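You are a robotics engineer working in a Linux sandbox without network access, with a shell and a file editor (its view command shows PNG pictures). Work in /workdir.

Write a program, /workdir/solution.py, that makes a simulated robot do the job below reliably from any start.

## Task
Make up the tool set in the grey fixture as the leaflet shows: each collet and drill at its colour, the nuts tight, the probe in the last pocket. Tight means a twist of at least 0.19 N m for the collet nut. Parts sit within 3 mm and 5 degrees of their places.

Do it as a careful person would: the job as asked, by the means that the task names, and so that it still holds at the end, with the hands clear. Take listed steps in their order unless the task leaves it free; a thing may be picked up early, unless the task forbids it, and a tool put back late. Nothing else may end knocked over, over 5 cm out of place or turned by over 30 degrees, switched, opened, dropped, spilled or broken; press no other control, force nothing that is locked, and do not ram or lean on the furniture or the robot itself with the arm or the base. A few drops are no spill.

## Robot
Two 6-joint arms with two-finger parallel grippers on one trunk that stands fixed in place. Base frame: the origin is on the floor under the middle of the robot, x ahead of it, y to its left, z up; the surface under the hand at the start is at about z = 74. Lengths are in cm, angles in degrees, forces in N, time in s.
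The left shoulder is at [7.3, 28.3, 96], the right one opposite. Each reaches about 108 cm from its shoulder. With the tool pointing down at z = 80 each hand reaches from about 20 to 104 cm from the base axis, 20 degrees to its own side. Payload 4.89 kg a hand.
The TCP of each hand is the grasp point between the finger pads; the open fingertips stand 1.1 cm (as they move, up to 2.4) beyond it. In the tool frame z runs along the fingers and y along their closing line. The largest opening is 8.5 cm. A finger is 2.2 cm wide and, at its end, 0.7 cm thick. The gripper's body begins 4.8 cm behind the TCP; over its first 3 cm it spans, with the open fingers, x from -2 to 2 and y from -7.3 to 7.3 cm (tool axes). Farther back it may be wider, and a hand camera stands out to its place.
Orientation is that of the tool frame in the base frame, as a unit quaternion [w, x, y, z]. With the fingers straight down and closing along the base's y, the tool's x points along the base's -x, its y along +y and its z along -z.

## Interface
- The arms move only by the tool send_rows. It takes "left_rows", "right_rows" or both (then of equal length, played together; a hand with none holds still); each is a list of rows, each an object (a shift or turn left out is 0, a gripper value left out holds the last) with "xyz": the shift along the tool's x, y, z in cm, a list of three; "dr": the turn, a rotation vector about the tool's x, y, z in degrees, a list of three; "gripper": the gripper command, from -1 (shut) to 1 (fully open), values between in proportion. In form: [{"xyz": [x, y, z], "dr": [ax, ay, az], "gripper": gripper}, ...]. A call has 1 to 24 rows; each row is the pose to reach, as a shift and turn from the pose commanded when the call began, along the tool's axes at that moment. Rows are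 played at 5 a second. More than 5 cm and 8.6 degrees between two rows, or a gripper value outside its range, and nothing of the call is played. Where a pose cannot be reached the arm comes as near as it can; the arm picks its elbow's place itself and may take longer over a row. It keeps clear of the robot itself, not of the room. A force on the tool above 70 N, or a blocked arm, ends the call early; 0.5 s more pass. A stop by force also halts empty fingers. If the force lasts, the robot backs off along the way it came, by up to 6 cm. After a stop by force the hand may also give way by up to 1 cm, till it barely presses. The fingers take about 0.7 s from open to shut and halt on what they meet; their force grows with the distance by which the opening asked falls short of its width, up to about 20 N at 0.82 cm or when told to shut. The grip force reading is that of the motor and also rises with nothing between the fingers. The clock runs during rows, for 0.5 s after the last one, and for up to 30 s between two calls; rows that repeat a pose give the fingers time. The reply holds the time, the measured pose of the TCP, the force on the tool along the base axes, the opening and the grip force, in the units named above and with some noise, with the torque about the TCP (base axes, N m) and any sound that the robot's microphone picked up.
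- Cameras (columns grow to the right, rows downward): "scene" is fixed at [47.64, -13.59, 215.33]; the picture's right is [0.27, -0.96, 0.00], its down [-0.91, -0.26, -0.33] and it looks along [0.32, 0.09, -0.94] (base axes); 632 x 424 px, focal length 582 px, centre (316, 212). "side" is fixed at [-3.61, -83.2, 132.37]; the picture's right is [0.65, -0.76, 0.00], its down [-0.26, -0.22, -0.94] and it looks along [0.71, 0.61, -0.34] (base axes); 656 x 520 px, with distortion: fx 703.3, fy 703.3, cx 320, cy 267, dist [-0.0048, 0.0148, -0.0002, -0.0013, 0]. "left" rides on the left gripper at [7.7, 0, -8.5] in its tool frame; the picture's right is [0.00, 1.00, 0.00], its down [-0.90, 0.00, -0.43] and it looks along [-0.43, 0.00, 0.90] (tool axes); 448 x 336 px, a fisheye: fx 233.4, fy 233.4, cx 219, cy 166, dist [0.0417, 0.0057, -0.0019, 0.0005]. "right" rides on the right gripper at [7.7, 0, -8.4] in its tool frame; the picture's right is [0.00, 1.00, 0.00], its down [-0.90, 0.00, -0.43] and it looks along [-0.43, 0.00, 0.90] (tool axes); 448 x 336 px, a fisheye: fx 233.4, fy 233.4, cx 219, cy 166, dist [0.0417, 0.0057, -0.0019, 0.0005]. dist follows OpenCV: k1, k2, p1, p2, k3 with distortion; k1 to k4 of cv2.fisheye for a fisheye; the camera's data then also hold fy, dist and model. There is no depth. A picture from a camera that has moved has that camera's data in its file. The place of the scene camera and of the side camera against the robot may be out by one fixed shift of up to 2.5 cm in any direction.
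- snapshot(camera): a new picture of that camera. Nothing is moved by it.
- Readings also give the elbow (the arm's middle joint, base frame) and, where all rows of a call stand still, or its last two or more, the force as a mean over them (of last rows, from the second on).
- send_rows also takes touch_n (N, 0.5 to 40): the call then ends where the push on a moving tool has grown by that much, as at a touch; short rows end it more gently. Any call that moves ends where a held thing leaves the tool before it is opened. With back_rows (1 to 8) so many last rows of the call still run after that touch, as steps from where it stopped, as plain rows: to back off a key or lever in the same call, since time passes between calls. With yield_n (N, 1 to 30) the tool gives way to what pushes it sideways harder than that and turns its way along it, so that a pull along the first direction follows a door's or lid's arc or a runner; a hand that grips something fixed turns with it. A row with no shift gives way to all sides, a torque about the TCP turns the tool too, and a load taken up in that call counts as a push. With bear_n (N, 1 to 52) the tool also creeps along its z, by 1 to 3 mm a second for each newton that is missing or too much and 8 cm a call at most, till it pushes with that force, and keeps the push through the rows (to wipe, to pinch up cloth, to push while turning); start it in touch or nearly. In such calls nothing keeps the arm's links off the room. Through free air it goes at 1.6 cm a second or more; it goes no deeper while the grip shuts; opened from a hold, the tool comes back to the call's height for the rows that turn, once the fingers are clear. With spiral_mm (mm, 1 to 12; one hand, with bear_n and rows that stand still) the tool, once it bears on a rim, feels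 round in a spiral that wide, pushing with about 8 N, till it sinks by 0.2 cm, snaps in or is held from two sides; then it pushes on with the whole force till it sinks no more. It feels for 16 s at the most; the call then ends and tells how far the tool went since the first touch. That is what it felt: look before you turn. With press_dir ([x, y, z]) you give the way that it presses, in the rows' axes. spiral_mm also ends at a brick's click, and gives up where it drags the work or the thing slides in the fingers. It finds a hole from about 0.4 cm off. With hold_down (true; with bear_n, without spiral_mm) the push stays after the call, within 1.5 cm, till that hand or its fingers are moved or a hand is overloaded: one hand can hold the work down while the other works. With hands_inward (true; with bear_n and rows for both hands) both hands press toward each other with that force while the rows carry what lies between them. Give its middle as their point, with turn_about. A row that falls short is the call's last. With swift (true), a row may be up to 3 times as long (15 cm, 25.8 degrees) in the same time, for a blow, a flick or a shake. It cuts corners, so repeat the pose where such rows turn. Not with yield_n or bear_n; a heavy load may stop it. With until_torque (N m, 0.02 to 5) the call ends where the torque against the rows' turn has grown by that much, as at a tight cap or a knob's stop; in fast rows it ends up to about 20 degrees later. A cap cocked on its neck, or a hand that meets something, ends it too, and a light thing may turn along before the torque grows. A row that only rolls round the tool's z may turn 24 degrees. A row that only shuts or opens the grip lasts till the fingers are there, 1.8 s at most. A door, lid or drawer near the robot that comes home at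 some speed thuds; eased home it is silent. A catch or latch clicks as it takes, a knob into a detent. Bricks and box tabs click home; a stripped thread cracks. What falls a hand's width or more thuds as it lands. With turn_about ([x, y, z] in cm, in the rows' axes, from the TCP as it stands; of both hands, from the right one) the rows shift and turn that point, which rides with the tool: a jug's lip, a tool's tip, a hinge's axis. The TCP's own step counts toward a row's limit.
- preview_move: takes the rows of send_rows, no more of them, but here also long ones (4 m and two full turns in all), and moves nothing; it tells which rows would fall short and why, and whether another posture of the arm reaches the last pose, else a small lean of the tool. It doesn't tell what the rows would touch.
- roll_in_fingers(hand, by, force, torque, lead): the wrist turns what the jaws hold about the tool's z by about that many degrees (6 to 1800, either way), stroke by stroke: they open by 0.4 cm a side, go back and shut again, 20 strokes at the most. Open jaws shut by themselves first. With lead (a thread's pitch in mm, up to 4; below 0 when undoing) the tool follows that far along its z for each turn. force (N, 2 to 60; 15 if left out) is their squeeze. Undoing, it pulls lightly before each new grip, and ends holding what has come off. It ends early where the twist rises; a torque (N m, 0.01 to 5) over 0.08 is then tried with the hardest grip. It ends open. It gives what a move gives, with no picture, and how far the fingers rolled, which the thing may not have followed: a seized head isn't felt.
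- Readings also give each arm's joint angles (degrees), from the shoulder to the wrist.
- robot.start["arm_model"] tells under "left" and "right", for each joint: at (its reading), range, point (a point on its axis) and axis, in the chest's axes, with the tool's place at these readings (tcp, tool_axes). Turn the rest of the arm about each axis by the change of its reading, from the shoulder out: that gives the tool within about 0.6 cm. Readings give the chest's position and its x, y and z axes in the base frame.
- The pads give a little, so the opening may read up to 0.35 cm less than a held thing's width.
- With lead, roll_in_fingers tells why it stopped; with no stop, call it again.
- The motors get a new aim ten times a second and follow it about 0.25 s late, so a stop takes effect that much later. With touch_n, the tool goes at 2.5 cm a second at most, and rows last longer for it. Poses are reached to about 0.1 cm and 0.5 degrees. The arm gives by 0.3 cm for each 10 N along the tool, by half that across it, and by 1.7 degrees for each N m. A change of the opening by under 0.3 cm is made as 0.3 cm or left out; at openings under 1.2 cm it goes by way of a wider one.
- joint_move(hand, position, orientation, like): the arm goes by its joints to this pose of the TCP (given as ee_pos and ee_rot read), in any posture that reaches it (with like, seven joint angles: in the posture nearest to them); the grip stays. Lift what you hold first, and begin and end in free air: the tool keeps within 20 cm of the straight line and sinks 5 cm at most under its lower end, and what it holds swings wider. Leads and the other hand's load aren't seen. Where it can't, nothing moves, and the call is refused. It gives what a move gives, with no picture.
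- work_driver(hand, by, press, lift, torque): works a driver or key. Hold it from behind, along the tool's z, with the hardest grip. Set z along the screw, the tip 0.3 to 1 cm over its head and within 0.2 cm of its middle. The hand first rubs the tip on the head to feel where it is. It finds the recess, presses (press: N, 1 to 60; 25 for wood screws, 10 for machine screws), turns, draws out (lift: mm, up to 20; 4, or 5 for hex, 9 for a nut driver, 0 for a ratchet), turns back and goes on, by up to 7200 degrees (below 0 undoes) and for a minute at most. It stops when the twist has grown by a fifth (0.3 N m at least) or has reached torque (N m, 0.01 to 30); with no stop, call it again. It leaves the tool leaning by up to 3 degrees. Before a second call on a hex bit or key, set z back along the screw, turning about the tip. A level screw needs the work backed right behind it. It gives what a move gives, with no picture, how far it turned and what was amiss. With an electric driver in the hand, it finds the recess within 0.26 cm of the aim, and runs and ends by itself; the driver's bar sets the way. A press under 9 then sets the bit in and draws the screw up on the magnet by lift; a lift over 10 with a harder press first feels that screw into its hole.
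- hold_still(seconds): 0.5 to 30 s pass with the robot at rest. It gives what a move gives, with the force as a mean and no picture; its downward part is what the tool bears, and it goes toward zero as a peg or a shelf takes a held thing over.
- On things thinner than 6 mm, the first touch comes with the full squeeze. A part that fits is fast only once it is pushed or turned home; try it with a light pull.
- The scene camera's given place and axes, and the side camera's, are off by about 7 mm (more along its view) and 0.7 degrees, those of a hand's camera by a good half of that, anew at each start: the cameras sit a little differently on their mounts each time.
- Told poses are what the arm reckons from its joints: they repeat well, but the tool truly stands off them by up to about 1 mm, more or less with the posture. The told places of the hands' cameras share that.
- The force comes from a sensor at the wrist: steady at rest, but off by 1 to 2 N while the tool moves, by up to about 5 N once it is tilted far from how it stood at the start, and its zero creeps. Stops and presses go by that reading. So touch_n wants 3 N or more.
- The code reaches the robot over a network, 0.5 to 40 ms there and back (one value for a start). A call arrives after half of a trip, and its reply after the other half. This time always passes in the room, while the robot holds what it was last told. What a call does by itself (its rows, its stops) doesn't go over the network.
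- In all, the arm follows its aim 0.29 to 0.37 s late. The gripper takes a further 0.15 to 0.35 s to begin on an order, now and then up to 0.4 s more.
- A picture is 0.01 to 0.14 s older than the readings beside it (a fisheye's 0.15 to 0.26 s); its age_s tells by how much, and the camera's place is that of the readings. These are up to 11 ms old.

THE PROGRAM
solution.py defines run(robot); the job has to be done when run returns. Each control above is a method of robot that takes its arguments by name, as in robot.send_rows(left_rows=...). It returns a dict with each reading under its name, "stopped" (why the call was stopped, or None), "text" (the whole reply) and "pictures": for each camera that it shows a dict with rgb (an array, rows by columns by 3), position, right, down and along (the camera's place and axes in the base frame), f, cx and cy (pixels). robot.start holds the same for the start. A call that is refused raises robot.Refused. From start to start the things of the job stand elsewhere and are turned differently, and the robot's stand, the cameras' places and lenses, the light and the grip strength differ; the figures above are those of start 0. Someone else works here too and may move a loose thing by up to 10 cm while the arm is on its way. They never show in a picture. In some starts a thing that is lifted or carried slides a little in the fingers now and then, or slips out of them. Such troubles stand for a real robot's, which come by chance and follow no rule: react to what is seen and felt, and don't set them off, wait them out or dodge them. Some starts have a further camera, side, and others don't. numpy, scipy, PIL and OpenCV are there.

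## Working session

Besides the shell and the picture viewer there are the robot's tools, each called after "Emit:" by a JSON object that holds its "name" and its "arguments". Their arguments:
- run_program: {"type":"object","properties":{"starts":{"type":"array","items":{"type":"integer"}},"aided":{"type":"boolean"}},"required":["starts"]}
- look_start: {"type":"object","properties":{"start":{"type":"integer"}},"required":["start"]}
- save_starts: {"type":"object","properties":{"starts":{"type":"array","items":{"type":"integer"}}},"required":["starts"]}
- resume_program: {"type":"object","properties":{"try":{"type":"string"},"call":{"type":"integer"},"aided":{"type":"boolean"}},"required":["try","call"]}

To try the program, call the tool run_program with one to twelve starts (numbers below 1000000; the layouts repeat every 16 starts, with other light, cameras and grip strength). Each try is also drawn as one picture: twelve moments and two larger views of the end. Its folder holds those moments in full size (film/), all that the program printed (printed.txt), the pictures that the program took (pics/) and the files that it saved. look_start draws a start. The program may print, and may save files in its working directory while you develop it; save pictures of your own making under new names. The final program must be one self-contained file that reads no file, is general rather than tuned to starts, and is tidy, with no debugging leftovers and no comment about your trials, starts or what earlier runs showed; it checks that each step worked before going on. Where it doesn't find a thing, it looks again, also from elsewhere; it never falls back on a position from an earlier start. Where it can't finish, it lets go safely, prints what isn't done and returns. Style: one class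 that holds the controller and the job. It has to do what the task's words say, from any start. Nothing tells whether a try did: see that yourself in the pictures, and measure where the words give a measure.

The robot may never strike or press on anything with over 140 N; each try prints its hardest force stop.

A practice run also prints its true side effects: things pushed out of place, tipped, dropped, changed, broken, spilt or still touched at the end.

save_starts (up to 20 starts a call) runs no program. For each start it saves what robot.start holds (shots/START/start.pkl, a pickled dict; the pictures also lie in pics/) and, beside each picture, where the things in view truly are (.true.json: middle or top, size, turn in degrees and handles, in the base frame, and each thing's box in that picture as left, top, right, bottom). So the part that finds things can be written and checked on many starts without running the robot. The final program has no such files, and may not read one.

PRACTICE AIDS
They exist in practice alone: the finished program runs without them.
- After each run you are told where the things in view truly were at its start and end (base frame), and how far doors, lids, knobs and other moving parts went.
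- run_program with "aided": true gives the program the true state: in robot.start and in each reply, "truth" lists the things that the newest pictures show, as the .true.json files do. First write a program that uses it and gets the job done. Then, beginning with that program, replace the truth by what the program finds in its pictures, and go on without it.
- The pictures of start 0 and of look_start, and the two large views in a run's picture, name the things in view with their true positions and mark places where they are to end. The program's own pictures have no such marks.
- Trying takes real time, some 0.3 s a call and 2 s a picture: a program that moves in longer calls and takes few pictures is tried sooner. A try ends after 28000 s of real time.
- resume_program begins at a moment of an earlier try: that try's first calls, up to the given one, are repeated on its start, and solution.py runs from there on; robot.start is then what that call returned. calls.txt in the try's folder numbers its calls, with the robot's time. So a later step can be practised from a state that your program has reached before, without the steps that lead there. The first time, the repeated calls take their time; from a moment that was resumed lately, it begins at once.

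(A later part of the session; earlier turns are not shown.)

```bash
cd /workdir/runs; for s in 32 35 37 38; do echo "== $s"; grep "STRESS DROP\|Mishap\|END\|NOTE\|GAVE\|Trace\|Error\|held thing\|twists\|Not done" 021_start$s/out.txt | uniq -c | cut -c1-170; done
```

```text
== 32
      1     #102 stopped in row 1 (right hand): the held thing left the too
      3 Mishap: the fingers missed the holder.
      1   #331 stopped in row 6 (right hand): the held thing left the too
      1 Mishap: the holder isn't where it was.
      3 Mishap: the fingers missed the holder.
      1   twists [-0.03  0.34]
      1   twists [0.1 0.4]
      1   twists [0.01 0.01 0.04 0.09 0.02 0.11 0.5 ]
      1   twists [0.   0.07 0.19 0.55]
      1     #1541 stopped in row 14 (right hand): the held thing left the to
      1 Mishap: the probe slipped out.
      1     #1638 stopped in row 12 (right hand): the held thing left the to
      1 Mishap: the probe slipped out.
      1 Mishap: the probe isn't where it was.
      3 Mishap: no probe is to be seen.
      1 Mishap: the probe isn't at its place.
      1 Mishap: no probe is to be seen.
      1 Not done: the probe at the last pocket.
      1 END calls 2819 sim 7709.7 real 5588 cpu 2861 mem 661
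== 35
      1 Mishap: the holder isn't where it was.
      1   twists [0.34]
      1   twists [0.07 0.25 0.44]
      1   twists [0.05 0.16 0.25 0.16 0.16 0.14 0.12 0.19 0.47]
      1   twists [0.39]
      1 END calls 1092 sim 2884.0 real 1972 cpu 540 mem 419
== 37
      1 Mishap: the red drill isn't at its place.
      8 Mishap: no red drill is to be seen.
      1 Not done: the red drill at the red pocket.
      1 Not done: the nut at the red pocket.
      1 Not done: the nut at the blue pocket.
      1 Not done: the nut at the green pocket.
      1 Not done: the nut at the yellow pocket.
      1 Not done: the probe at the last pocket.
      1 END calls 2156 sim 5310.9 real 3810 cpu 1655 mem 575
== 38
      1     #94 stopped in row 4 (left hand): the held thing left the tool
      1 Mishap: the holder slipped out.
      1     #207 stopped in row 4 (right hand): the held thing left the too
      1 Mishap: the holder didn't come up.
      1     #341 stopped in row 17 (left hand): the held thing left the too
      1 Mishap: the holder slipped out.
      1     #458 stopped in row 7 (left hand): the held thing left the tool
      1 Mishap: the red collet slipped out.
      1     #560 stopped in row 11 (left hand): the held thing left the too
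      1     #560 NOTE heard: thud
      1 Mishap: the red collet slipped out.
      1 Mishap: the yellow collet can't be put down as it is held.
      1   twists [0.04 0.12 0.32]
      1   twists [0.05 0.4 ]
      1   twists [0.04 0.04 0.22 0.08 0.03 0.06 0.05 0.43]
      1   twists [0.13 0.39]
      1 END calls 1382 sim 3603.1 real 2522 cpu 727 mem 433
```

```bash
cd /workdir/runs; awk '/fill last probe/{f=1} f' 021_start32/out.txt | cut -c1-200 | head -150
```

```text
#1523 t4225 fill last probe
  #1529 refind probe[103.44 -37.49  76.24]t91 b0.57 n2
  #1529 t4243 pick plan(right probe[103.44 -37.49  76.24]t91 z[ 0.4   0.59 -0.7 ] cam0.7 w4.6 o6.8 s2.73) [_,_]
    #1532 refind probe[103.43 -37.6   76.24]t91 b0.75 n1
    #1532 refind probe[103.44 -37.56  76.24]t91 b0.64 n3
  #1536 t4258 lower right probe[ 89.99 -18.96  84.9 ]t0 7.90
    #1539 load False probe[ 89.99 -19.02  92.79]t0 w4.61
    #1541 stopped in row 14 (right hand): the held thing left the to
    #1541 TROUBLE in lower: the probe slipped out
Mishap: the probe slipped out.
#1541 t4269 let_go 
#1543 t4272 review last probe
  #1548 feel False above 0.80 probe[ 89.99 -18.96  84.9 ]t0 F0.9,-1.5
#1548 t4288 survey 
    take_stock #1585 cpu1446 [] missing ['probe']
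      truth []
    rummage #1597 cpu1462 [[ 90.06 -18.96  74.  ]] missing []
    probe[ 92.8  -17.66  83.63]t94 b0.63
#1597 t4374 fill last probe
  #1597 t4374 stage right probe[ 92.8  -17.66  83.8 ]t94 probe[ 89.99 -18.96  84.9 ]t0 7.90
    #1604 refind probe[ 92.75 -17.76  83.79]t94 b0.56 n2
    #1604 t4408 pick plan(right probe[ 92.75 -17.76  83.79]t94 z[ 0.1   0.19 -0.98] cam-0.2 w4.6 o6.8 s1.85) [_,_]
      #1608 refind probe[ 92.81 -17.62  83.79]t94 b0.48 n1
      #1608 refind probe[ 92.75 -17.7   83.77]t94 b0.54 n3
    #1615 load False probe[ 83.97 -48.    79.32]t90 w4.54
    #1616 stopped in row 10 (right hand): the force on the tool chan
    -> release probe[ 83.95 -47.99  76.28]t90
  #1623 refind probe[ 83.67 -47.84  76.24]t91 b0.76 n2
  #1623 t4474 pick plan(right probe[ 83.67 -47.84  76.24]t91 z[ 0.72 -0.   -0.7 ] cam-0.7 w4.6 o6.8 s2.65) [_,_]
    #1627 refind probe[ 83.56 -47.69  76.24]t91 b0.57 n1
    #1627 refind probe[ 83.67 -47.73  76.24]t91 b0.63 n3
  #1631 t4492 lower right probe[ 89.99 -18.96  84.9 ]t0 7.90
    #1634 load True probe[ 90.17 -18.92  92.98]t3 w4.61
    #1636 load False probe[ 90.03 -18.97  92.86]t0 w4.61
    #1638 stopped in row 12 (right hand): the held thing left the to
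    #1638 TROUBLE in lower: the probe slipped out
Mishap: the probe slipped out.
#1638 t4505 let_go 
#1640 t4509 review last probe
  #1646 feel False above 0.80 probe[ 89.99 -18.96  84.9 ]t0 F0.5,-1.0
#1646 t4529 survey 
    take_stock #1683 cpu1509 [] missing ['probe']
      truth []
    rummage #1695 cpu1534 [[ 89.96 -19.01  74.  ]] missing ['probe']
      truth []
    rummage #1707 cpu1558 [[ 90.06 -18.96  74.  ]] missing ['probe']
      truth []
    rummage #1719 cpu1580 [[ 92.78 -29.26  74.  ]] missing []
    probe[ 81.46 -17.36  94.49]t75 b0.55
#1719 t4690 fill last probe
  #1724 refind probe[ 81.4  -17.1   94.52]t75 b0.05 n2
  #1724 TROUBLE in inspect: the probe isn't where it was
Mishap: the probe isn't where it was.
#1724 t4725 let_go 
#1724 t4725 review last probe
  #1729 feel False above 0.80 probe[ 89.99 -18.96  84.9 ]t0 F0.4,2.8
#1729 t4743 survey 
    take_stock #1766 cpu1596 [] missing ['probe']
      truth []
    rummage #1778 cpu1618 [[ 81.46 -17.36  74.  ]] missing ['probe']
      truth []
    rummage #1790 cpu1642 [[ 89.96 -19.01  74.  ]] missing ['probe']
      truth []
    rummage #1802 cpu1666 [[ 90.06 -18.96  74.  ]] missing ['probe']
      truth []
    take_stock #1840 cpu1682 [] missing ['probe']
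      truth []
    rummage #1852 cpu1708 [[ 81.46 -17.36  74.  ]] missing ['probe']
      truth []
    rummage #1864 cpu1731 [[ 89.96 -19.01  74.  ]] missing ['probe']
      truth []
    rummage #1876 cpu1756 [[ 90.06 -18.96  74.  ]] missing ['probe']
      truth []
    take_stock #1916 cpu1775 [] missing ['probe']
      truth []
    rummage #1928 cpu1796 [[ 81.46 -17.36  74.  ]] missing ['probe']
      truth []
    rummage #1940 cpu1817 [[ 89.96 -19.01  74.  ]] missing ['probe']
      truth []
    rummage #1952 cpu1837 [[ 90.06 -18.96  74.  ]] missing ['probe']
      truth []
#1952 t5309 fill last probe
  #1952 TROUBLE in fetch: no probe is to be seen
Mishap: no probe is to be seen.
#1952 t5309 let_go 
#1952 t5309 review last probe
  #1958 feel False above 0.80 probe[ 89.99 -18.96  84.9 ]t0 F-0.5,-0.7
#1958 t5349 survey 
    take_stock #1995 cpu1849 [] missing ['probe']
      truth []
    rummage #2007 cpu1871 [[ 81.46 -17.36  74.  ]] missing ['probe']
      truth []
    rummage #2019 cpu1896 [[ 89.96 -19.01  74.  ]] missing ['probe']
      truth []
    rummage #2031 cpu1919 [[ 90.06 -18.96  74.  ]] missing ['probe']
      truth []
    take_stock #2069 cpu1936 [] missing ['probe']
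      truth []
    rummage #2081 cpu1960 [[ 81.46 -17.36  74.  ]] missing ['probe']
      truth []
    rummage #2093 cpu1985 [[ 89.96 -19.01  74.  ]] missing ['probe']
      truth []
    rummage #2105 cpu2010 [[ 90.06 -18.96  74.  ]] missing ['probe']
      truth []
    take_stock #2143 cpu2029 [] missing ['probe']
      truth []
    rummage #2155 cpu2051 [[ 81.46 -17.36  74.  ]] missing ['probe']
      truth []
    rummage #2167 cpu2075 [[ 89.96 -19.01  74.  ]] missing ['probe']
      truth []
    rummage #2179 cpu2099 [[ 90.06 -18.96  74.  ]] missing ['probe']
      truth []
#2179 t5909 fill last probe
  #2179 TROUBLE in fetch: no probe is to be seen
Mishap: no probe is to be seen.
#2179 t5909 let_go 
#2179 t5909 review last probe
  #2184 feel False above 0.80 probe[ 89.99 -18.96  84.9 ]t0 F0.1,0.0
#2184 t5950 survey 
    take_stock #2221 cpu2111 [] missing ['probe']
      truth []
    rummage #2233 cpu2136 [[ 81.46 -17.36  74.  ]] missing ['probe']
      truth []
    rummage #2245 cpu2164 [[ 89.96 -19.01  74.  ]] missing ['probe']
      truth []
    rummage #2257 cpu2192 [[ 90.06 -18.96  74.  ]] missing ['probe']
      truth []
    take_stock #2297 cpu2210 [] missing ['probe']
      truth []
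    rummage #2309 cpu2236 [[ 81.46 -17.36  74.  ]] missing ['probe']
      truth []
    rummage #2321 cpu2261 [[ 89.96 -19.01  74.  ]] missing ['probe']
      truth []
    rummage #2333 cpu2285 [[ 90.06 -18.96  74.  ]] missing ['probe']
      truth []
    take_stock #2374 cpu2307 [] missing ['probe']
      truth []
    rummage #2386 cpu2333 [[ 81.46 -17.36  74.  ]] missing ['probe']
      truth []
    rummage #2398 cpu2367 [[ 89.96 -19.01  74.  ]] missing ['probe']
      truth []
    rummage #2410 cpu2397 [[ 90.06 -18.96  74.  ]] missing ['probe']
      truth []
#2410 t6557 fill last probe
  #2410 TROUBLE in fetch: no probe is to be seen
Mishap: no probe is to be seen.
#2410 t6557 let_go 
#2410 t6557 review last probe
  #2415 feel False above 0.80 probe[ 89.99 -18.96  84.9 ]t0 F0.1,-0.8
#2415 t6604 survey 
```

```bash
cd /workdir/runs; awk '/fill red red drill/{f=1} f' 021_start37/out.txt | cut -c1-200 | head -70
```

```text
#352 t892 fill red red drill
  #358 refind red collet[90.   17.98 86.54]t0 b0.90 n2
  #364 refind red drill[78.2  -9.11 79.  ]t0 b0.67 n2
  #364 t934 pick plan(left red drill[78.2  -9.11 79.  ]t0 z[ 0.71  0.   -0.71] cam-0.7 w0.6 o2.8 s2.73) [_,_]
    #367 refind red drill[78.28 -9.08 79.  ]t0 b0.90 n1
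    #367 refind red drill[78.22 -9.09 79.  ]t0 b0.73 n3
  #371 t950 lower left red drill[90.01 17.97 88.  ]t0 5.70
    #373 load False red drill[90.07 18.06 94.38]t1 w0.57
    #375 stopped in row 2 (left hand): the force on the tool change
    #377 load False red drill[90.05 17.92 94.37]t1 w0.57
    #379 stopped in row 3 (left hand): the force on the tool change
    #381 load False red drill[90.17 17.91 94.34]t1 w0.57
    #383 stopped in row 3 (left hand): the force on the tool change
    #385 load False red drill[89.86 17.94 94.35]t1 w0.57
    #387 stopped in row 3 (left hand): the force on the tool change
    #389 load False red drill[90.01 18.1  94.34]t1 w0.57
    #391 stopped in row 3 (left hand): the force on the tool change
    #393 load False red drill[89.94 17.88 94.35]t1 w0.57
    #395 stopped in row 3 (left hand): the force on the tool change
    #397 load False red drill[90.3  17.86 94.32]t0 w0.57
    #399 stopped in row 3 (left hand): the force on the tool change
    #401 load False red drill[89.73 18.05 94.33]t1 w0.57
    #403 stopped in row 3 (left hand): the force on the tool change
    #405 load False red drill[90.14 18.02 94.3 ]t0 w0.57
    #407 stopped in row 3 (left hand): the force on the tool change
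    #409 load False red drill[90.18 17.8  94.3 ]t0 w0.57
    #411 stopped in row 3 (left hand): the force on the tool change
    #413 load False red drill[89.92 18.11 94.3 ]t1 w0.57
    #415 stopped in row 3 (left hand): the force on the tool change
    #417 load False red drill[89.82 17.91 94.32]t1 w0.57
    #419 stopped in row 3 (left hand): the force on the tool change
    #421 load False red drill[90.42 17.98 94.24]t0 w0.57
    #423 stopped in row 3 (left hand): the force on the tool change
    #425 load False red drill[90.36 17.76 94.23]t0 w0.57
    #427 stopped in row 3 (left hand): the force on the tool change
    #429 load False red drill[89.72 18.14 94.23]t1 w0.57
    #431 stopped in row 4 (left hand): the force on the tool change
    #433 load False red drill[89.72 17.94 93.66]t0 w0.57
    #435 stopped in row 4 (left hand): the force on the tool change
    #437 load False red drill[90.52 17.82 93.69]t0 w0.57
    #439 stopped in row 14 (left hand): the force on the tool chang
    -> release red drill[89.48 18.03 89.28]t0
  -> lower red drill[89.48 18.03 89.28]t0
  #445 feel False above -0.00 red drill[90.01 17.97 88.  ]t0 F1.1,0.8
  #445 TROUBLE in seat: the red drill isn't at its place
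Mishap: the red drill isn't at its place.
#445 t1032 let_go 
#445 t1032 review red red drill
  #450 feel False above -0.00 red drill[90.   17.98 88.  ]t0 F1.2,1.0
#450 t1045 survey 
    take_stock #493 cpu158 [] missing ['red drill']
      truth []
    rummage #505 cpu170 [[77.38 -9.09 74.  ]] missing ['red drill']
      truth []
    take_stock #548 cpu196 [] missing ['red drill']
      truth []
    rummage #560 cpu207 [[77.38 -9.09 74.  ]] missing ['red drill']
      truth []
    take_stock #602 cpu244 [] missing ['red drill']
      truth []
    rummage #614 cpu270 [[77.38 -9.09 74.  ]] missing ['red drill']
      truth []
#614 t1421 fill blue blue drill
  #619 refind blue collet[89.98  9.9  86.54]t0 b0.94 n2
  #625 refind blue drill[ 77.76 -19.09  79.25]t0 b0.40 n2
  #625 t1474 pick plan(right blue drill[ 77.76 -19.09  79.25]t0 z[ 0.62  0.17 -0.77] cam-0.6 w0.8 o3.0 s2.79) [_,_]
    #628 refind blue drill[ 77.85 -19.07  79.25]t0 b0.71 n1
    #628 refind blue drill[ 77.77 -19.09  79.25]t0 b0.56 n3
  #632 t1493 lower right blue drill[90.01  9.97 88.25]t0 5.70
    #634 load False blue drill[90.16  9.9  93.82]t0 w0.8
```

```bash
cd /workdir; cat dev/rd.py dev/pic.py dev/crop.py; python3 dev/rd.py 021_start37 364 380 left; python3 dev/rd.py 021_start32 1532 1543 right
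```

```text
import sys,pickle,glob,numpy as np
np.set_printoptions(precision=2,suppress=True,linewidth=200)
L=pickle.load(open(glob.glob(f'/workdir/runs/{sys.argv[1]}*/log.pkl')[0],'rb'))
a,b,h=int(sys.argv[2]),int(sys.argv[3]),sys.argv[4]
for l in L:
    if a<=l['n']<=b:
        r=l['read']; print(l['n'],l['name'][:4],l['args'],np.array(r[h+'_ee_pos']),'F',np.array(r[h+'_wrist_force']),'T',np.array(r[h+'_torque']),'w',r[h+'_grip_width'],r[h+'_grasp_force'],(r.get('stopped') or '')[:20], r.get('sound',''), (r['text'] if len(sys.argv)>5 else ''))
# pic.py RUNDIR n1 n2 ... : snapshots with the believed things drawn in
import sys; sys.path.insert(0,'/workdir/dev')
from off import *
S=build(ALL); globals().update({k:v for k,v in vars(S).items() if not k.startswith('__')})
KINDS={k.name:k for k in [FIXTURE,RACK,TRAY,BLOCK,LEAFLET,*PARTS]}
def logof(run): return pickle.load(open(glob.glob(f'/workdir/runs/{run}*/log.pkl')[0],'rb'))
def un(t): return Record(kind=KINDS[t[0]],pos=t[1],rot=t[2]) if t and t[0] in KINDS else None
def viewof(l):
    pic=dict(l['pic']); pic['rgb']=cv2.imdecode(pic['rgb'],-1); h=l['args']['camera']
    v=make_view(pic,h,l['read'][h+'_grip_width']); remount(v,l['mount'][h])
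    v.things=[un(t) for t in l['things'] if un(t)]; shade(v,[t for t in v.things if t.kind.boxes is not None])
    v.load=None; v.colour=pic["rgb"]/255
    if l['load'][h]:
        w,x,y,z=l['read'][h+'_ee_rot']; R=Rotation.from_quat([x,y,z,w]).as_matrix(); t=un(l['load'][h])
        v.load=Record(kind=t.kind,pos=l['read'][h+'_ee_pos']+R@t.pos,rot=R@t.rot)
    return v
if __name__=='__main__':
    L=logof(sys.argv[1]); ims=[]
    P=[l for l in L if 'pic' in l and l['args']['camera']!='scene']
    if len(sys.argv)<3: print([(l['n'],l['by'][-4:-1]) for l in P[16:]]); sys.exit()
    for n in sys.argv[2:]:
        l=[l for l in P if l['n']==abs(int(n))][0]; v=viewof(l)
        ims.append(overlay(S,v,(v.things+[v.load]*bool(v.load))*(int(n)>0),2 if len(sys.argv)<7 else 1))
    sheet(ims,min(len(ims),2 if len(sys.argv)<7 else 3))
# crop.py RUN kindname zoom n1 n2 ...: crops around a believed thing (or the load), plain and with outline
import sys; sys.path.insert(0,'/workdir/dev')
from pic import *
L=logof(sys.argv[1]); name=sys.argv[2]; Z=int(sys.argv[3]); ims=[]; H=int(200/Z*1.2); W=int(H*0.7)
for n in sys.argv[4:]:
    l=[l for l in L if l['n']==int(n)][0]; v=viewof(l)
    c=[t for t in v.things+[v.load]*bool(v.load) if t.kind.name==name]
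    t=min(c,key=lambda t:norm(middle_of(t)-v.pos))
    p=project(v,middle_of(t)); rgb=cv2.imdecode(l['pic']['rgb'],-1)
    M=np.array([[Z,0,W*Z-p[0]*Z],[0,Z,H*Z-p[1]*Z]],float)
    a=cv2.warpAffine(rgb,M,(2*W*Z,2*H*Z),flags=cv2.INTER_CUBIC); b=a.copy()
    pt,_,_,m=contour(t,v.pos)
    for q in project(v,pt)@M[:,:2].T+M[:,2]: cv2.circle(b,(int(q[0]),int(q[1])),1,(255,0,255),-1)
    ims.append(np.vstack([a,b]))
cv2.imwrite('/workdir/v/a.png',np.hstack(ims)[:,:,::-1])
364 snap {'camera': 'left'} [ 75.68 -12.33  86.64] F [ 0.7 -0.9  1.4] T [0.05 0.24 0.12] w 8.53 0.1   
365 send {} [ 75.68 -12.33  86.64] F [ 0.9 -1.2  1.5] T [0.08 0.28 0.15] w 2.79 0.2   
366 send {} [73.08 -9.14 86.7 ] F [ 1.  -0.8  1.5] T [0.1  0.33 0.08] w 2.79 0.1   
367 snap {'camera': 'left'} [73.08 -9.14 86.7 ] F [ 1.  -0.8  1.5] T [0.1  0.33 0.08] w 2.79 0.1   
368 send {} [73.85 -9.03 85.92] F [ 0.6 -1.1  0.5] T [0.12 0.19 0.12] w 2.79 0.1   
369 send {'touch_n': 6} [77.4  -9.1  82.39] F [-0.1 -0.8  0.9] T [0.09 0.14 0.08] w 2.79 0.1   
370 send {} [77.4  -9.09 82.4 ] F [ 0.4 -0.3  1.5] T [0.04 0.26 0.03] w 0.57 38.8   
371 send {} [77.4  -9.06 86.2 ] F [ 0.4 -0.4  1.2] T [0.05 0.24 0.02] w 0.57 40.2   
372 send {} [89.24 18.29 97.77] F [ 1.1  0.2 13. ] T [ 0.08  0.15 -0.03] w 0.57 40.3   
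373 snap {'camera': 'left'} [89.24 18.29 97.77] F [ 1.1  0.2 13. ] T [ 0.08  0.15 -0.03] w 0.57 40.3   
374 send {} [89.18 18.25 97.75] F [ 0.6  0.9 24.2] T [ 0.14  0.19 -0.06] w 0.57 39.8   
375 send {'touch_n': 4} [89.21 18.21 97.76] F [1.  1.2 4.1] T [-0.01  0.22 -0.14] w 0.57 39.3 stopped in row 2 (le  
376 send {} [89.22 18.13 97.76] F [ 1.5  2.4 14. ] T [ 0.17  0.27 -0.11] w 0.57 40.2   
377 snap {'camera': 'left'} [89.22 18.13 97.76] F [ 1.5  2.4 14. ] T [ 0.17  0.27 -0.11] w 0.57 40.2   
378 send {} [89.28 18.15 97.74] F [-0.4  2.3 14.6] T [ 0.1   0.34 -0.13] w 0.57 39.7   
379 send {'touch_n': 4} [89.35 18.13 97.75] F [0.  1.6 2.5] T [-0.02  0.19 -0.13] w 0.57 39.7 stopped in row 3 (le  
380 send {} [89.34 18.13 97.73] F [ 1.2  0.9 13. ] T [ 0.05  0.15 -0.08] w 0.57 39.8   
1532 snap {'camera': 'right'} [101.09 -40.93  81.39] F [-2.1 -3.2  1.7] T [ 0.2  -0.21  0.12] w 6.78 0.1   
1533 send {} [101.56 -40.4   80.6 ] F [-1.8 -3.1  1.6] T [ 0.18 -0.18  0.09] w 6.78 0.1   
1534 send {'touch_n': 6} [103.5  -37.46  77.09] F [-1.8 -3.3  2.1] T [ 0.16 -0.14  0.11] w 6.78 0.0   
1535 send {} [103.49 -37.46  77.1 ] F [-1.7 -3.3  1.8] T [ 0.2  -0.14  0.12] w 4.61 28.5   
1536 send {} [103.54 -37.41  79.09] F [-1.9 -3.4 -4. ] T [ 0.19 -0.16  0.09] w 4.61 29.1   
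1537 send {} [ 89.32 -19.54  92.67] F [-2.4 -2.5 -5.9] T [ 0.24 -0.21  0.18] w 4.61 28.4   
1538 send {} [ 89.31 -19.54  92.66] F [-2.2 -2.3 -5.6] T [ 0.2  -0.17  0.17] w 4.61 28.3   
1539 snap {'camera': 'right'} [ 89.31 -19.54  92.66] F [-2.2 -2.3 -5.6] T [ 0.2  -0.17  0.17] w 4.61 28.3   
1540 send {} [ 89.33 -19.42  92.71] F [-2.5 -2.8 -5.9] T [ 0.26 -0.23  0.19] w 4.61 29.2   
1541 send {'touch_n': 7} [ 89.38 -19.48  87.61] F [-2.1 -3.6  1.4] T [ 0.28 -0.28  0.19] w 3.55 0.4 stopped in row 14 (r  
1542 send {} [ 89.38 -19.48  87.61] F [-1.9 -3.1  0. ] T [ 0.35 -0.27  0.22] w 5.89 0.0   
1543 send {} [ 86.03 -22.08  91.89] F [-2.  -2.8  0. ] T [ 0.3  -0.26  0.2 ] w 5.89 0.0   
```

```bash
cd /workdir; python3 dev/pic.py 021_start32 1539 1634 1636 -1539; cp v/a.png v/b.png;  python3 dev/pic.py 021_start37 367 373 -373 -433
```

```text
(no output)
```

View /workdir/v/b.png

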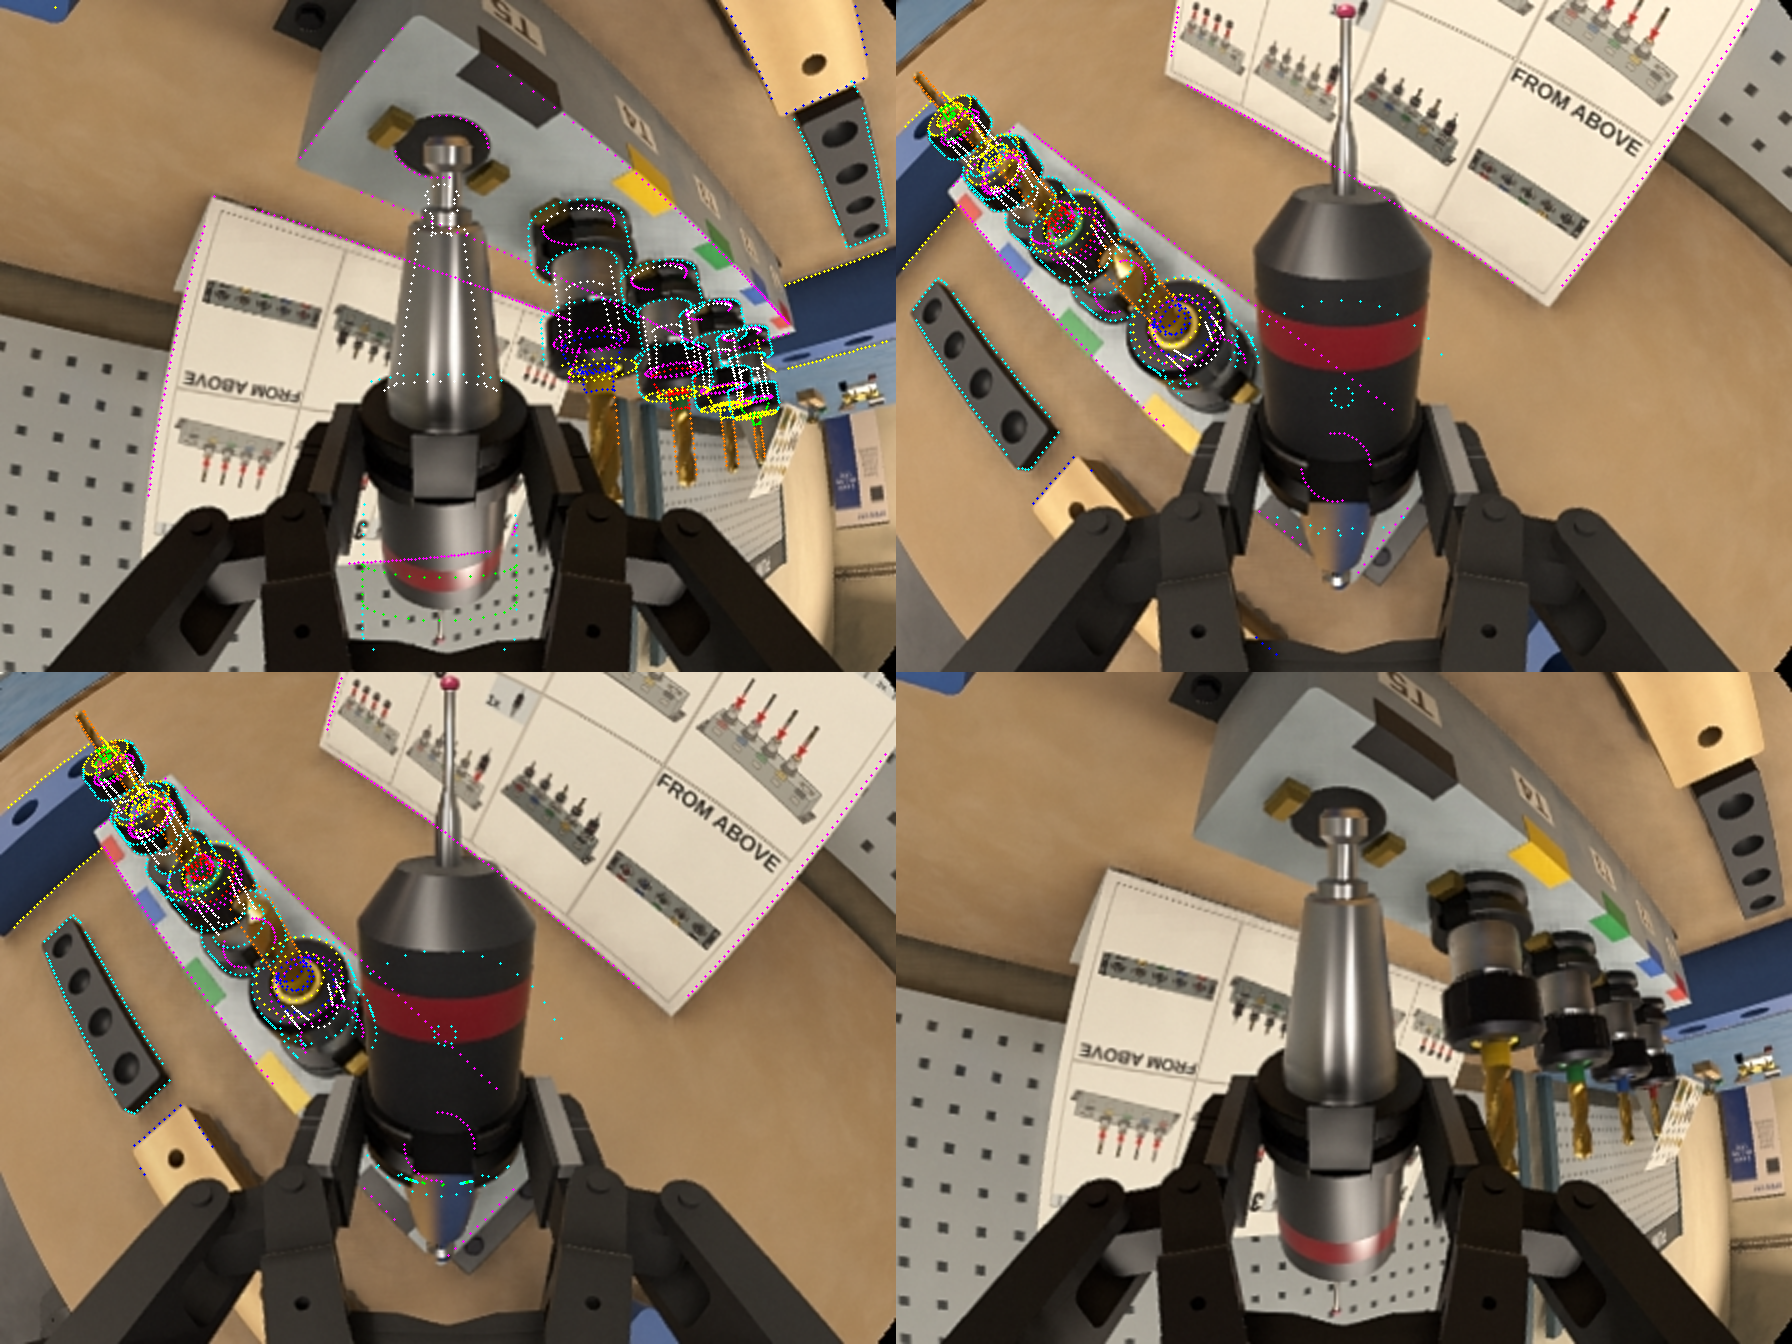

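View /workdir/v/a.png

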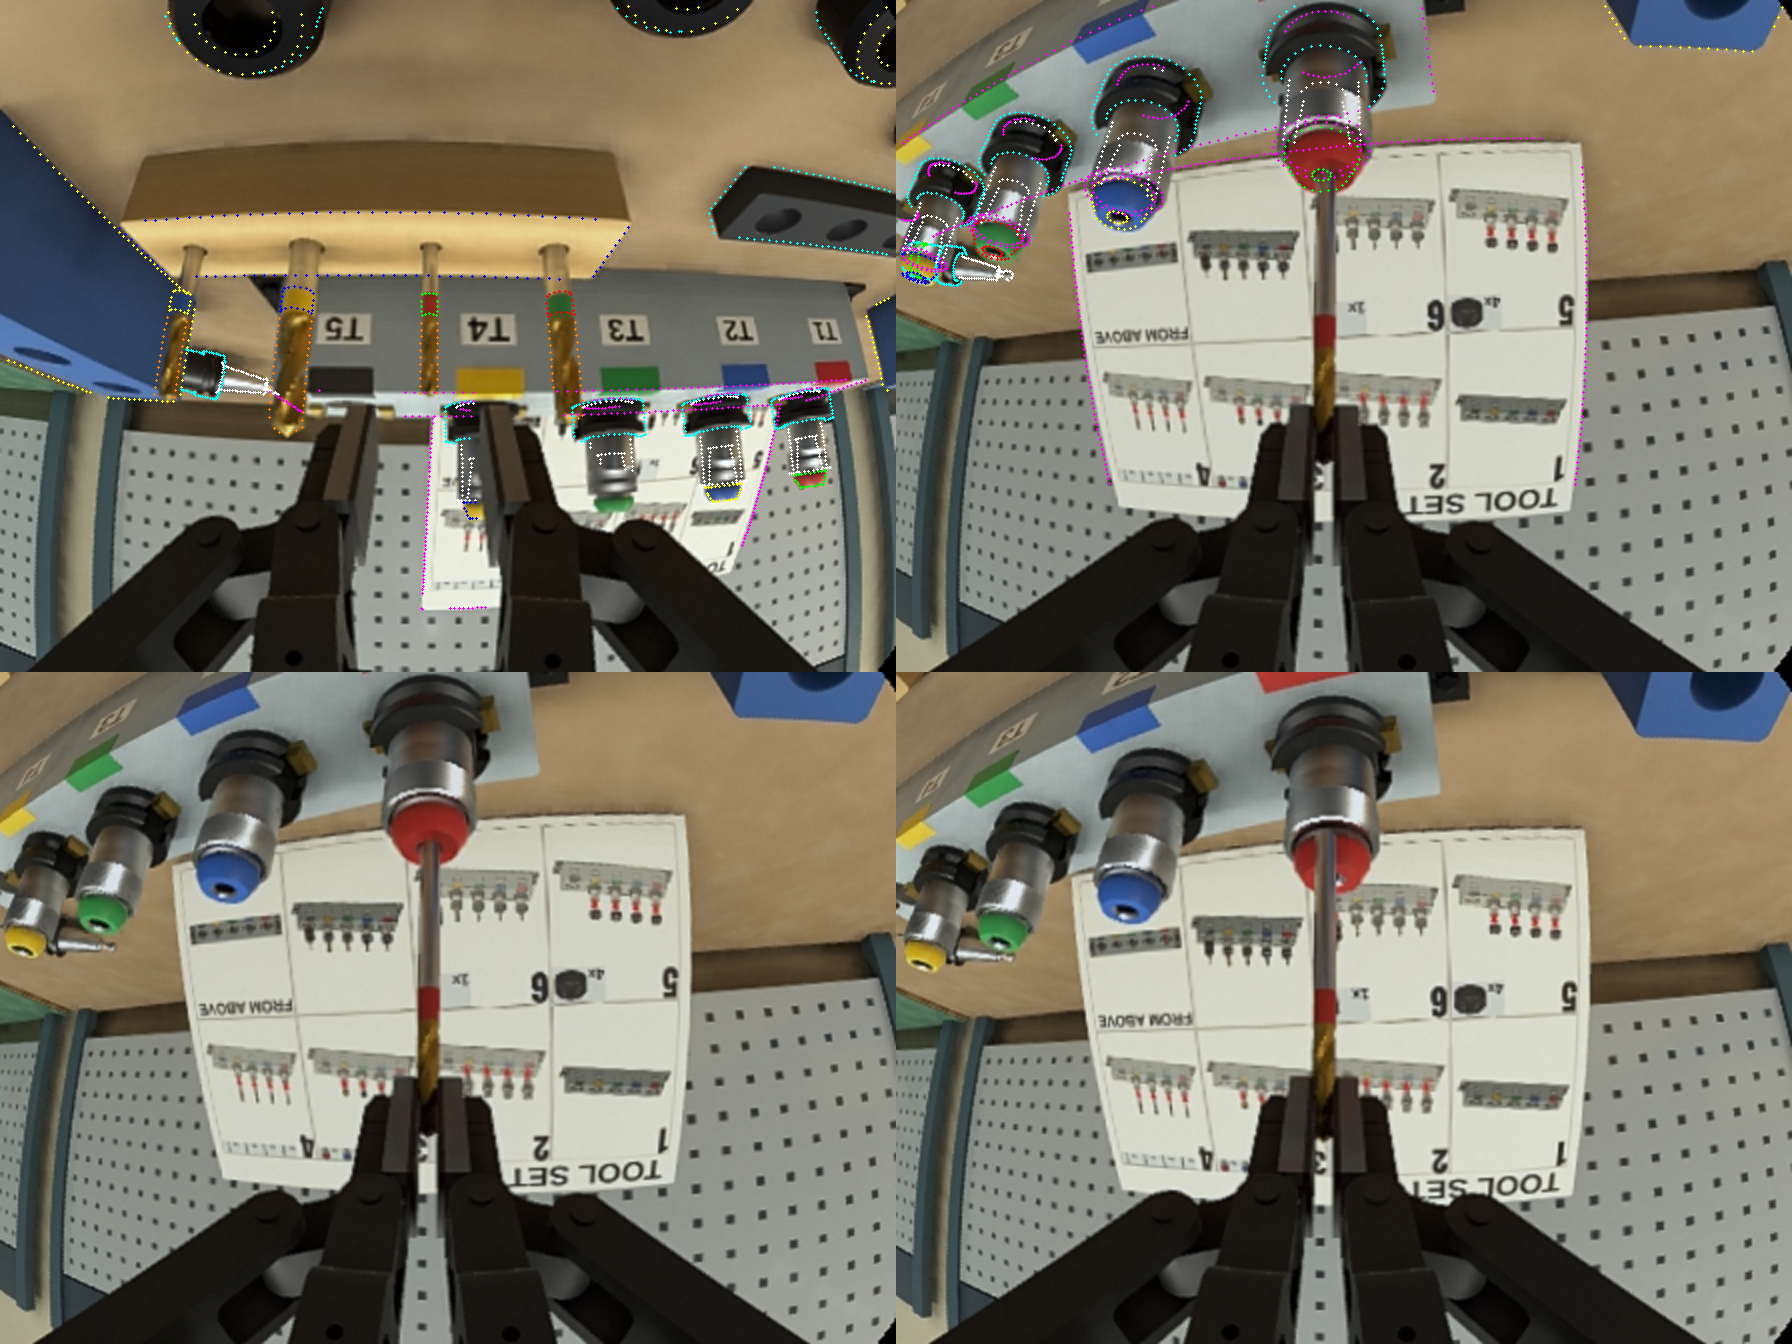

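```bash
cd /workdir/dev; cat src/d_pics.py; sed -n 1,131p src/b_geom.py | grep -n "def \|^[A-Z_]* =" ; cat off.py | head -60
```

```text
# --------------------------------------------------------------------------------- pictures

TABLE_COLOUR = np.array([0.66, 0.52, 0.38], np.float32)
SPREAD_OF_MOUNT = np.array([0.4, 0.4, 0.8, 0.5, 0.5, 0.5])


def lens_curve(view, angle):
    """How far from the picture's centre, in focal lengths, a ray at that angle lands."""
    if view.dist is None:
        return np.tan(np.minimum(angle, 1.5))
    return angle * np.polyval([*view.dist[::-1], 1], angle * angle)


def project(view, points):
    local = (points - view.pos) @ view.rot
    aside = norm(local[..., :2]) + 1e-9
    scale = view.focal * lens_curve(view, np.minimum(np.arctan2(aside, local[..., 2]), 1.5)) / aside
    return view.centre + local[..., :2] * scale[..., None]


def likeness(view, material, pixels):
    """How much the view shows the material at the pixels; zero outside the picture."""
    flat = pixels.reshape(-1, 2).astype(np.float32)
    sheet = np.resize(flat, (len(flat) // 256 + 1, 256, 2))
    values = cv2.remap(view.maps[material], sheet, None, cv2.INTER_LINEAR, borderValue=100).ravel()
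    return values[:len(flat)].reshape(pixels.shape[:-1]) / np.float32(100) - 1


def material_maps(colour):
    """For each material, how much each pixel looks like it: about 1 where it does, 0 or less where not."""
    red, green, blue = np.moveaxis(colour, -1, 0)
    most = colour.max(-1)
    scale = most + 0.1
    grey = (blue - red) / scale / 0.36 + 1.0
    return [grey,
            (0.62 - most) / 0.45,
            1.4 * grey - 0.3,
            (colour.min(-1) - 0.38) / 0.25,
            np.minimum(green - 0.52, red - blue - 0.17) / 0.18,
            (np.minimum(red, green) - blue) / scale / 0.3 - 0.6,
            (red - green) / scale / 0.45 - 0.4,
            (blue - red) / scale / 0.5,
            (green - np.maximum(red, blue)) / scale / 0.3,
            (np.minimum(red, green) - blue) / scale / 0.45 - 0.4,
            2 - norm(unit(colour) - unit(TABLE_COLOUR)) / 0.05 - np.maximum(0.3 - most, 0) / 0.05]


def make_view(picture, hand, opening):
    """A picture with its camera, its colours balanced on the table's, and the fingers blanked out."""
    axes = np.stack([picture["right"], picture["down"], picture["along"]], 1)
    told = (np.array(picture["position"], float), Rotation.from_matrix(axes).as_matrix())
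    view = Record(hand=hand, told=told, pos=told[0], rot=told[1], focal=picture["f"],
                  centre=np.array([picture["cx"], picture["cy"]], float),
                  dist=np.array(picture["dist"]) if picture.get("model") == "fisheye" else None)
    colour = cv2.GaussianBlur(np.asarray(picture["rgb"], np.float32) / 255, (0, 0), 0.6)
    view.free = np.zeros(colour.shape[:2], np.uint8)
    view.free[3:-3, 3:-3] = 1
    if hand:
        lens = Record(**{**vars(view), "pos": LENS, "rot": LENS_AXES})
        spheres = hand_spheres(round(opening, 1))
        spheres = spheres[spheres[:, 2] > -9]
        sizes = view.focal * (spheres[:, 3] + 0.4) / norm(spheres[:, :3] - LENS)
        for pixel, size in zip(project(lens, spheres[:, :3]), sizes):
            cv2.circle(view.free, tuple(int(c) for c in pixel), int(size) + 2, 0, -1)
    view.depth = view.free * np.float32(1e3)
    red, green, blue = np.moveaxis(colour, -1, 0) + 0.01
    tan = (view.free > 0) & (red > 1.08 * green) & (green > 1.12 * blue) & (red < 2.8 * blue) & (red > 0.2)
    table = TABLE_COLOUR
    if tan.sum() > 500:
        table = np.median(colour[tan & (green >= np.percentile(green[tan], 30))], axis=0)
    view.maps = [np.clip(100 * layer + 100.5, 0, 250).astype(np.uint8) for layer in material_maps(colour * (TABLE_COLOUR / table))]
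    return view


def remount(view, mount):
    """Put the view's camera where the correction of its mount says."""
    view.pos, view.rot = view.told[0] + view.told[1] @ mount[:3], view.told[1] @ turn(mount[3:])


def shade(view, blocks):
    """Note for each pixel how far it sees before one of the blocks is in the way."""
    rows, columns = view.free.shape
    pixels = np.dstack(np.meshgrid(np.arange(0.5, columns, 2), np.arange(0.5, rows, 2))) - view.centre
    angles = np.linspace(0, 1.5, 200)
    angle = np.interp(norm(pixels) / view.focal, lens_curve(view, angles), angles)[..., None]
    rays = np.dstack([np.sin(angle) * unit(pixels), np.cos(angle)]) @ view.rot.T
    depth = np.full(rays.shape[:2], 1e3, np.float32)
    for block in blocks:
        middle, half = block.kind.boxes[0]
        eye, ways = (view.pos - block.pos) @ block.rot - middle, rays @ block.rot + 1e-9
        slabs = np.abs((half - 0.1) / ways)
        enter, leave = (-eye / ways - slabs).max(-1), (-eye / ways + slabs).min(-1)
        depth = np.where((enter < leave) & (enter > 0), np.minimum(depth, enter + 0.4), depth)
    view.depth = cv2.resize(depth.astype(np.float32), (columns, rows), interpolation=cv2.INTER_NEAREST) * view.free


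def in_sight(view, points, pixels):
    rows, columns = view.depth.shape
    column, row = np.moveaxis(np.clip(pixels + 0.5, 0, [columns - 1, rows - 1]).astype(int), -1, 0)
    return view.depth[row, column] > norm(points - view.pos)


def edge_profiles(thing, view, offsets):
    """Samples across the thing's outline in a view, at offsets in pixels that count inward."""
    point, tangent, inward, material = contour(thing, view.pos)
    pixel = project(view, point)
    slope = np.stack([project(view, point + 0.01 * axis) - pixel for axis in np.eye(3)], -1) / 0.01
    along = apply(slope, tangent)
    across = unit(along[:, ::-1] * [1, -1])
    across *= np.where(dot(across, apply(slope, inward)) < 0, -1, 1)[:, None]
    keep = in_sight(view, point, pixel) & (norm(along) > 0.25 * norm(slope).mean(-1))
    point, material, pull = point[keep], material[keep], np.einsum("nij,ni->nj", slope[keep], across[keep])
    pixels = pixel[keep, None] + offsets[:, None] * across[keep, None]
    values = np.zeros(pixels.shape[:2])
    for index in np.unique(material):
        values[material == index] = likeness(view, index, pixels[material == index])
    return point, pull, material, values


def find_edges(thing, view, reach):
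    """Where the picture shows the thing's outline: points, pixels per cm, offsets in pixels and weights."""
    reach = max(1.5, reach * view.focal / norm(middle_of(thing) - view.pos))
    offsets = np.arange(-int(2 * reach) - 3, int(2 * reach) + 4) / 2
    point, pull, material, values = edge_profiles(thing, view, offsets)
    steps, offsets = values[:, 4:] - values[:, :-4], offsets[2:-2]
    best = (steps * (1 - 0.4 * (offsets / offsets[-1]) ** 2)).argmax(1)
    height = steps[np.arange(len(best)), best]
    peak = np.maximum(steps - height[:, None] / 2, 0) * (np.abs(offsets - offsets[best, None]) < 2.1)
    weight = np.clip(height / 0.3 - 0.2, 0, 1) * (best > 0) * (best < len(offsets) - 1)
    return point, pull, material, dot(peak, offsets) / (peak.sum(1) + 1e-9), weight, reach


def fit(thing, views, modes, reaches, mount=None):
    """Move the thing till its outline lies on the pictures' edges.

    Each row of modes is a shift and a turn about its middle that it may well have made. A mount that
    is given is fitted along with it. The edges are sought within each of the reaches in turn.
    """
    modes, count = np.asarray(modes, float), len(modes)
    first_middle, first_rot = middle_of(thing), thing.rot
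    state = np.r_[np.zeros(count + BARE), [] if mount is None else mount / SPREAD_OF_MOUNT]
    for reach in reaches:
        rows = []
        for view in views:
            point, pull, material, offset, weight, pixels = find_edges(thing, view, reach)
            bleed = 0.6 * np.eye(BARE)[material]  # each material's edges show a little in or out
            offset = offset - bleed @ state[count:count + BARE]
            effect = np.c_[np.c_[pull, np.radians(np.cross(point - middle_of(thing), pull))] @ modes.T, bleed]
            weight = weight * np.where(material == STEEL, 0.3, 1) * min(1, 30 / (weight.sum() + 1))
            if mount is not None:
                own = np.c_[pull @ view.rot, np.radians(np.cross(point - view.pos, pull)) @ view.rot]
                effect = np.c_[effect, -own * SPREAD_OF_MOUNT]
            rows.append(np.c_[effect, offset, weight, np.full(len(offset), pixels / 3)])
        rows = np.concatenate(rows)
        effect, (offset, weight, scale) = rows[:, :-3], rows[:, -3:].T
        step = np.zeros(len(state))
        for slack in (3, 2, 1, 1):
            trust = weight / (1 + ((offset - effect @ step) / (slack * scale)) ** 2) / (2 * scale) ** 2
            step = np.linalg.solve((effect.T * trust) @ effect + np.eye(len(state)), (effect.T * trust) @ offset - state)
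        state = state + step
        motion = state[:count] @ modes
        thing.rot = turn(motion[3:]) @ first_rot
        thing.pos = first_middle + motion[:3] - thing.rot @ thing.kind.middle
        if mount is not None:
            mount[:] = state[-6:] * SPREAD_OF_MOUNT
            for view in views:
                remount(view, mount)


def agreement(thing, views):
    """For each material of the thing, how well the views show its outline (0 to 1), and from how many points."""
    sums, counts = np.zeros((2, BARE))
    for view in views:
        _, _, material, values = edge_profiles(thing, view, np.array([-2.2, -1.2, 1.2, 2.2]))
        inside, outside = values[:, 2:].mean(1), values[:, :2].mean(1)
        np.add.at(sums, material, np.clip((inside - outside) / 0.35, -0.5, 1) * np.clip(inside / 0.4, 0, 1))
        np.add.at(counts, material, 1)
    return sums / np.maximum(counts, 1), counts


PITCH = 0.25  # of the maps that look straight down on the table
SURE = 0.4  # the belief from which a sighting counts
4:def norm(v):
8:def unit(v):
12:def dot(a, b):
16:def turn(vector):
23:def yaw(angle):
27:def turn_between(a, b):
32:def frame(z, x):
39:def heading(angle):
44:def apply(rot, v):
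48:def without(things, others):
52:def grid(*axes):
60:JOINT_RANGE = np.array([[-100, -85, 12, -58, 28, -171], [100, 105, 150, 265, 152, 171]])
63:def shoulder(hand):
67:def arm_joints(hand, pos, rot):
88:def arm_shape(hand, joints):
94:    def leaning(angle):
109:def finger_tip(opening):
115:def hand_spheres(opening):
import sys,pickle,glob,numpy as np,cv2,time,types,os
sys.path.insert(0,'/workdir')
np.set_printoptions(linewidth=220,suppress=True,precision=2)
def build(parts):
    src=''.join(open(f'/workdir/dev/src/{p}').read() for p in parts)
    open('/tmp/built.py','w').write(src)
    m=types.ModuleType('S'); exec(compile(src,'/tmp/built.py','exec'),m.__dict__); return m
def survey(s):
    return pickle.load(open(glob.glob(f'/workdir/runs/01[123]_start{16+s}/log.pkl')[0],'rb'))
def truth(log):
    T={}
    for l in log:
        for t in l.get('truth') or []: T[t['name'],tuple(t['centre'])]=t
    return list(T.values())
COL={0:(255,255,255),1:(0,255,255),2:(255,255,0),3:(255,0,255),4:(0,0,255),5:(255,128,0),6:(0,255,0),7:(255,255,0),8:(255,0,0),9:(0,0,255)}
def overlay(S,v,things,s=2,free=False):
    im=np.ascontiguousarray(np.clip(v.colour*255,0,255).astype('u1'))
    if free: im[v.free==0]=im[v.free==0]//2+np.array([60,0,0],'u1')
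    im=cv2.resize(im,None,fx=s,fy=s,interpolation=cv2.INTER_CUBIC)
    for t in things:
        P,_,_,m=S.contour(t,v.pos); px=S.project(v,P); ok=S.in_sight(v,P,px)
        for p,k in zip(px[ok],m[ok]): cv2.circle(im,tuple(np.round((p+.5)*s-.5).astype(int).tolist()),1 if s>=2 else 0,COL[int(k)],-1)
    return im
def sheet(ims,nc,name='v/a.png'):
    ims=list(ims)
    while len(ims)%nc: ims.append(ims[0]*0)
    cv2.imwrite('/workdir/'+name,np.vstack([np.hstack(ims[k:k+nc]) for k in range(0,len(ims),nc)])[...,::-1])
def short(n): return n.replace('collet holder','holder').replace('setting ','').replace('collet nut','nut').replace('-topped','').replace('-banded','')
def crops(S,t,views,n=8,size=200,edges=True):
    out=[]
    for v in S.views_of(t,views,n):
        c=S.project(v,S.middle_of(t)); r=max(14,v.focal*(t.kind.length/2+1.2)/S.norm(S.middle_of(t)-v.pos)); k=size/2/r
        M=np.array([[k,0,size/2-k*c[0]],[0,k,size/2-k*c[1]]])
        im=cv2.warpAffine(np.clip(v.colour*255,0,255).astype('u1'),M,(size,size),flags=cv2.INTER_CUBIC)
        P,_,_,m=S.contour(t,v.pos); px=S.project(v,P); ok=S.in_sight(v,P,px)
        for p,q in zip(px[ok],m[ok]):
            x,y=np.round(M@[*p,1]).astype(int); 
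            if edges and 0<=x<size-1 and 0<=y<size-1: im[y:y+2,x:x+2]=COL[int(q)]
        out.append(im)
    return out+[np.zeros((size,size,3),'u1')]*(n-len(out))
def load(S,s):
    C=pickle.load(open('/workdir/dev/cal2.pkl','rb')); D=survey(s)
    V=[S.make_view(l['pic'],l['cam'],8.5) for l in D['log'] if l['cam'] in S.SIDE]
    for v in V: S.remount(v,C[s,v.hand][0])
    kinds={k.name:k for k in [S.FIXTURE,S.RACK,S.TRAY,S.BLOCK,S.LEAFLET,*S.PARTS]}
    W=[S.Record(kind=kinds[n],pos=p,rot=R) for n,p,R in pickle.load(open(f'/workdir/dev/world{s}.pkl','rb'))]
    for v in V: S.shade(v,[t for t in W if t.kind.boxes is not None])
    return V,W,truth(D['log']),kinds
ALL=['a_head.py','b_geom.py','c_kinds.py','d_pics.py','d2_detect.py','d3_grips.py','e_motion.py','f_plan.py','g_job.py']
def world(S,s):
    kinds={k.name:k for k in [S.FIXTURE,S.RACK,S.TRAY,S.BLOCK,S.LEAFLET,*S.PARTS]}
    W=[S.Record(kind=kinds[n],pos=p,rot=R) for n,p,R in pickle.load(open(f'/workdir/dev/world{s}.pkl','rb')) if 'drill' not in n or 'block' in n]
    for t in truth(survey(s)['log']):
        if 'drill' in t['name']: W.append(S.Record(kind=kinds[short(t['name'])],pos=np.array([*t['centre'][:2],74.6]),rot=np.eye(3)))
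    class R: start={f'{h}_ee_{k}':v for h in S.SIDE for k,v in (('pos',[52,68*S.SIDE[h],110]),('rot',[0,0,1,0]))}
    J=S.ToolSetJob(R); J.things=W; J.fixture=W[0]
    return J
def plan_view(S,things,c,half=13,px=260,extra=None):
    k=px/(2*half); r,q=np.indices((px,px)); P=np.dstack([c[0]+half-r/k,c[1]+half-q/k,np.zeros((px,px))])
    im=np.full((px,px,3),235,'u1')
```

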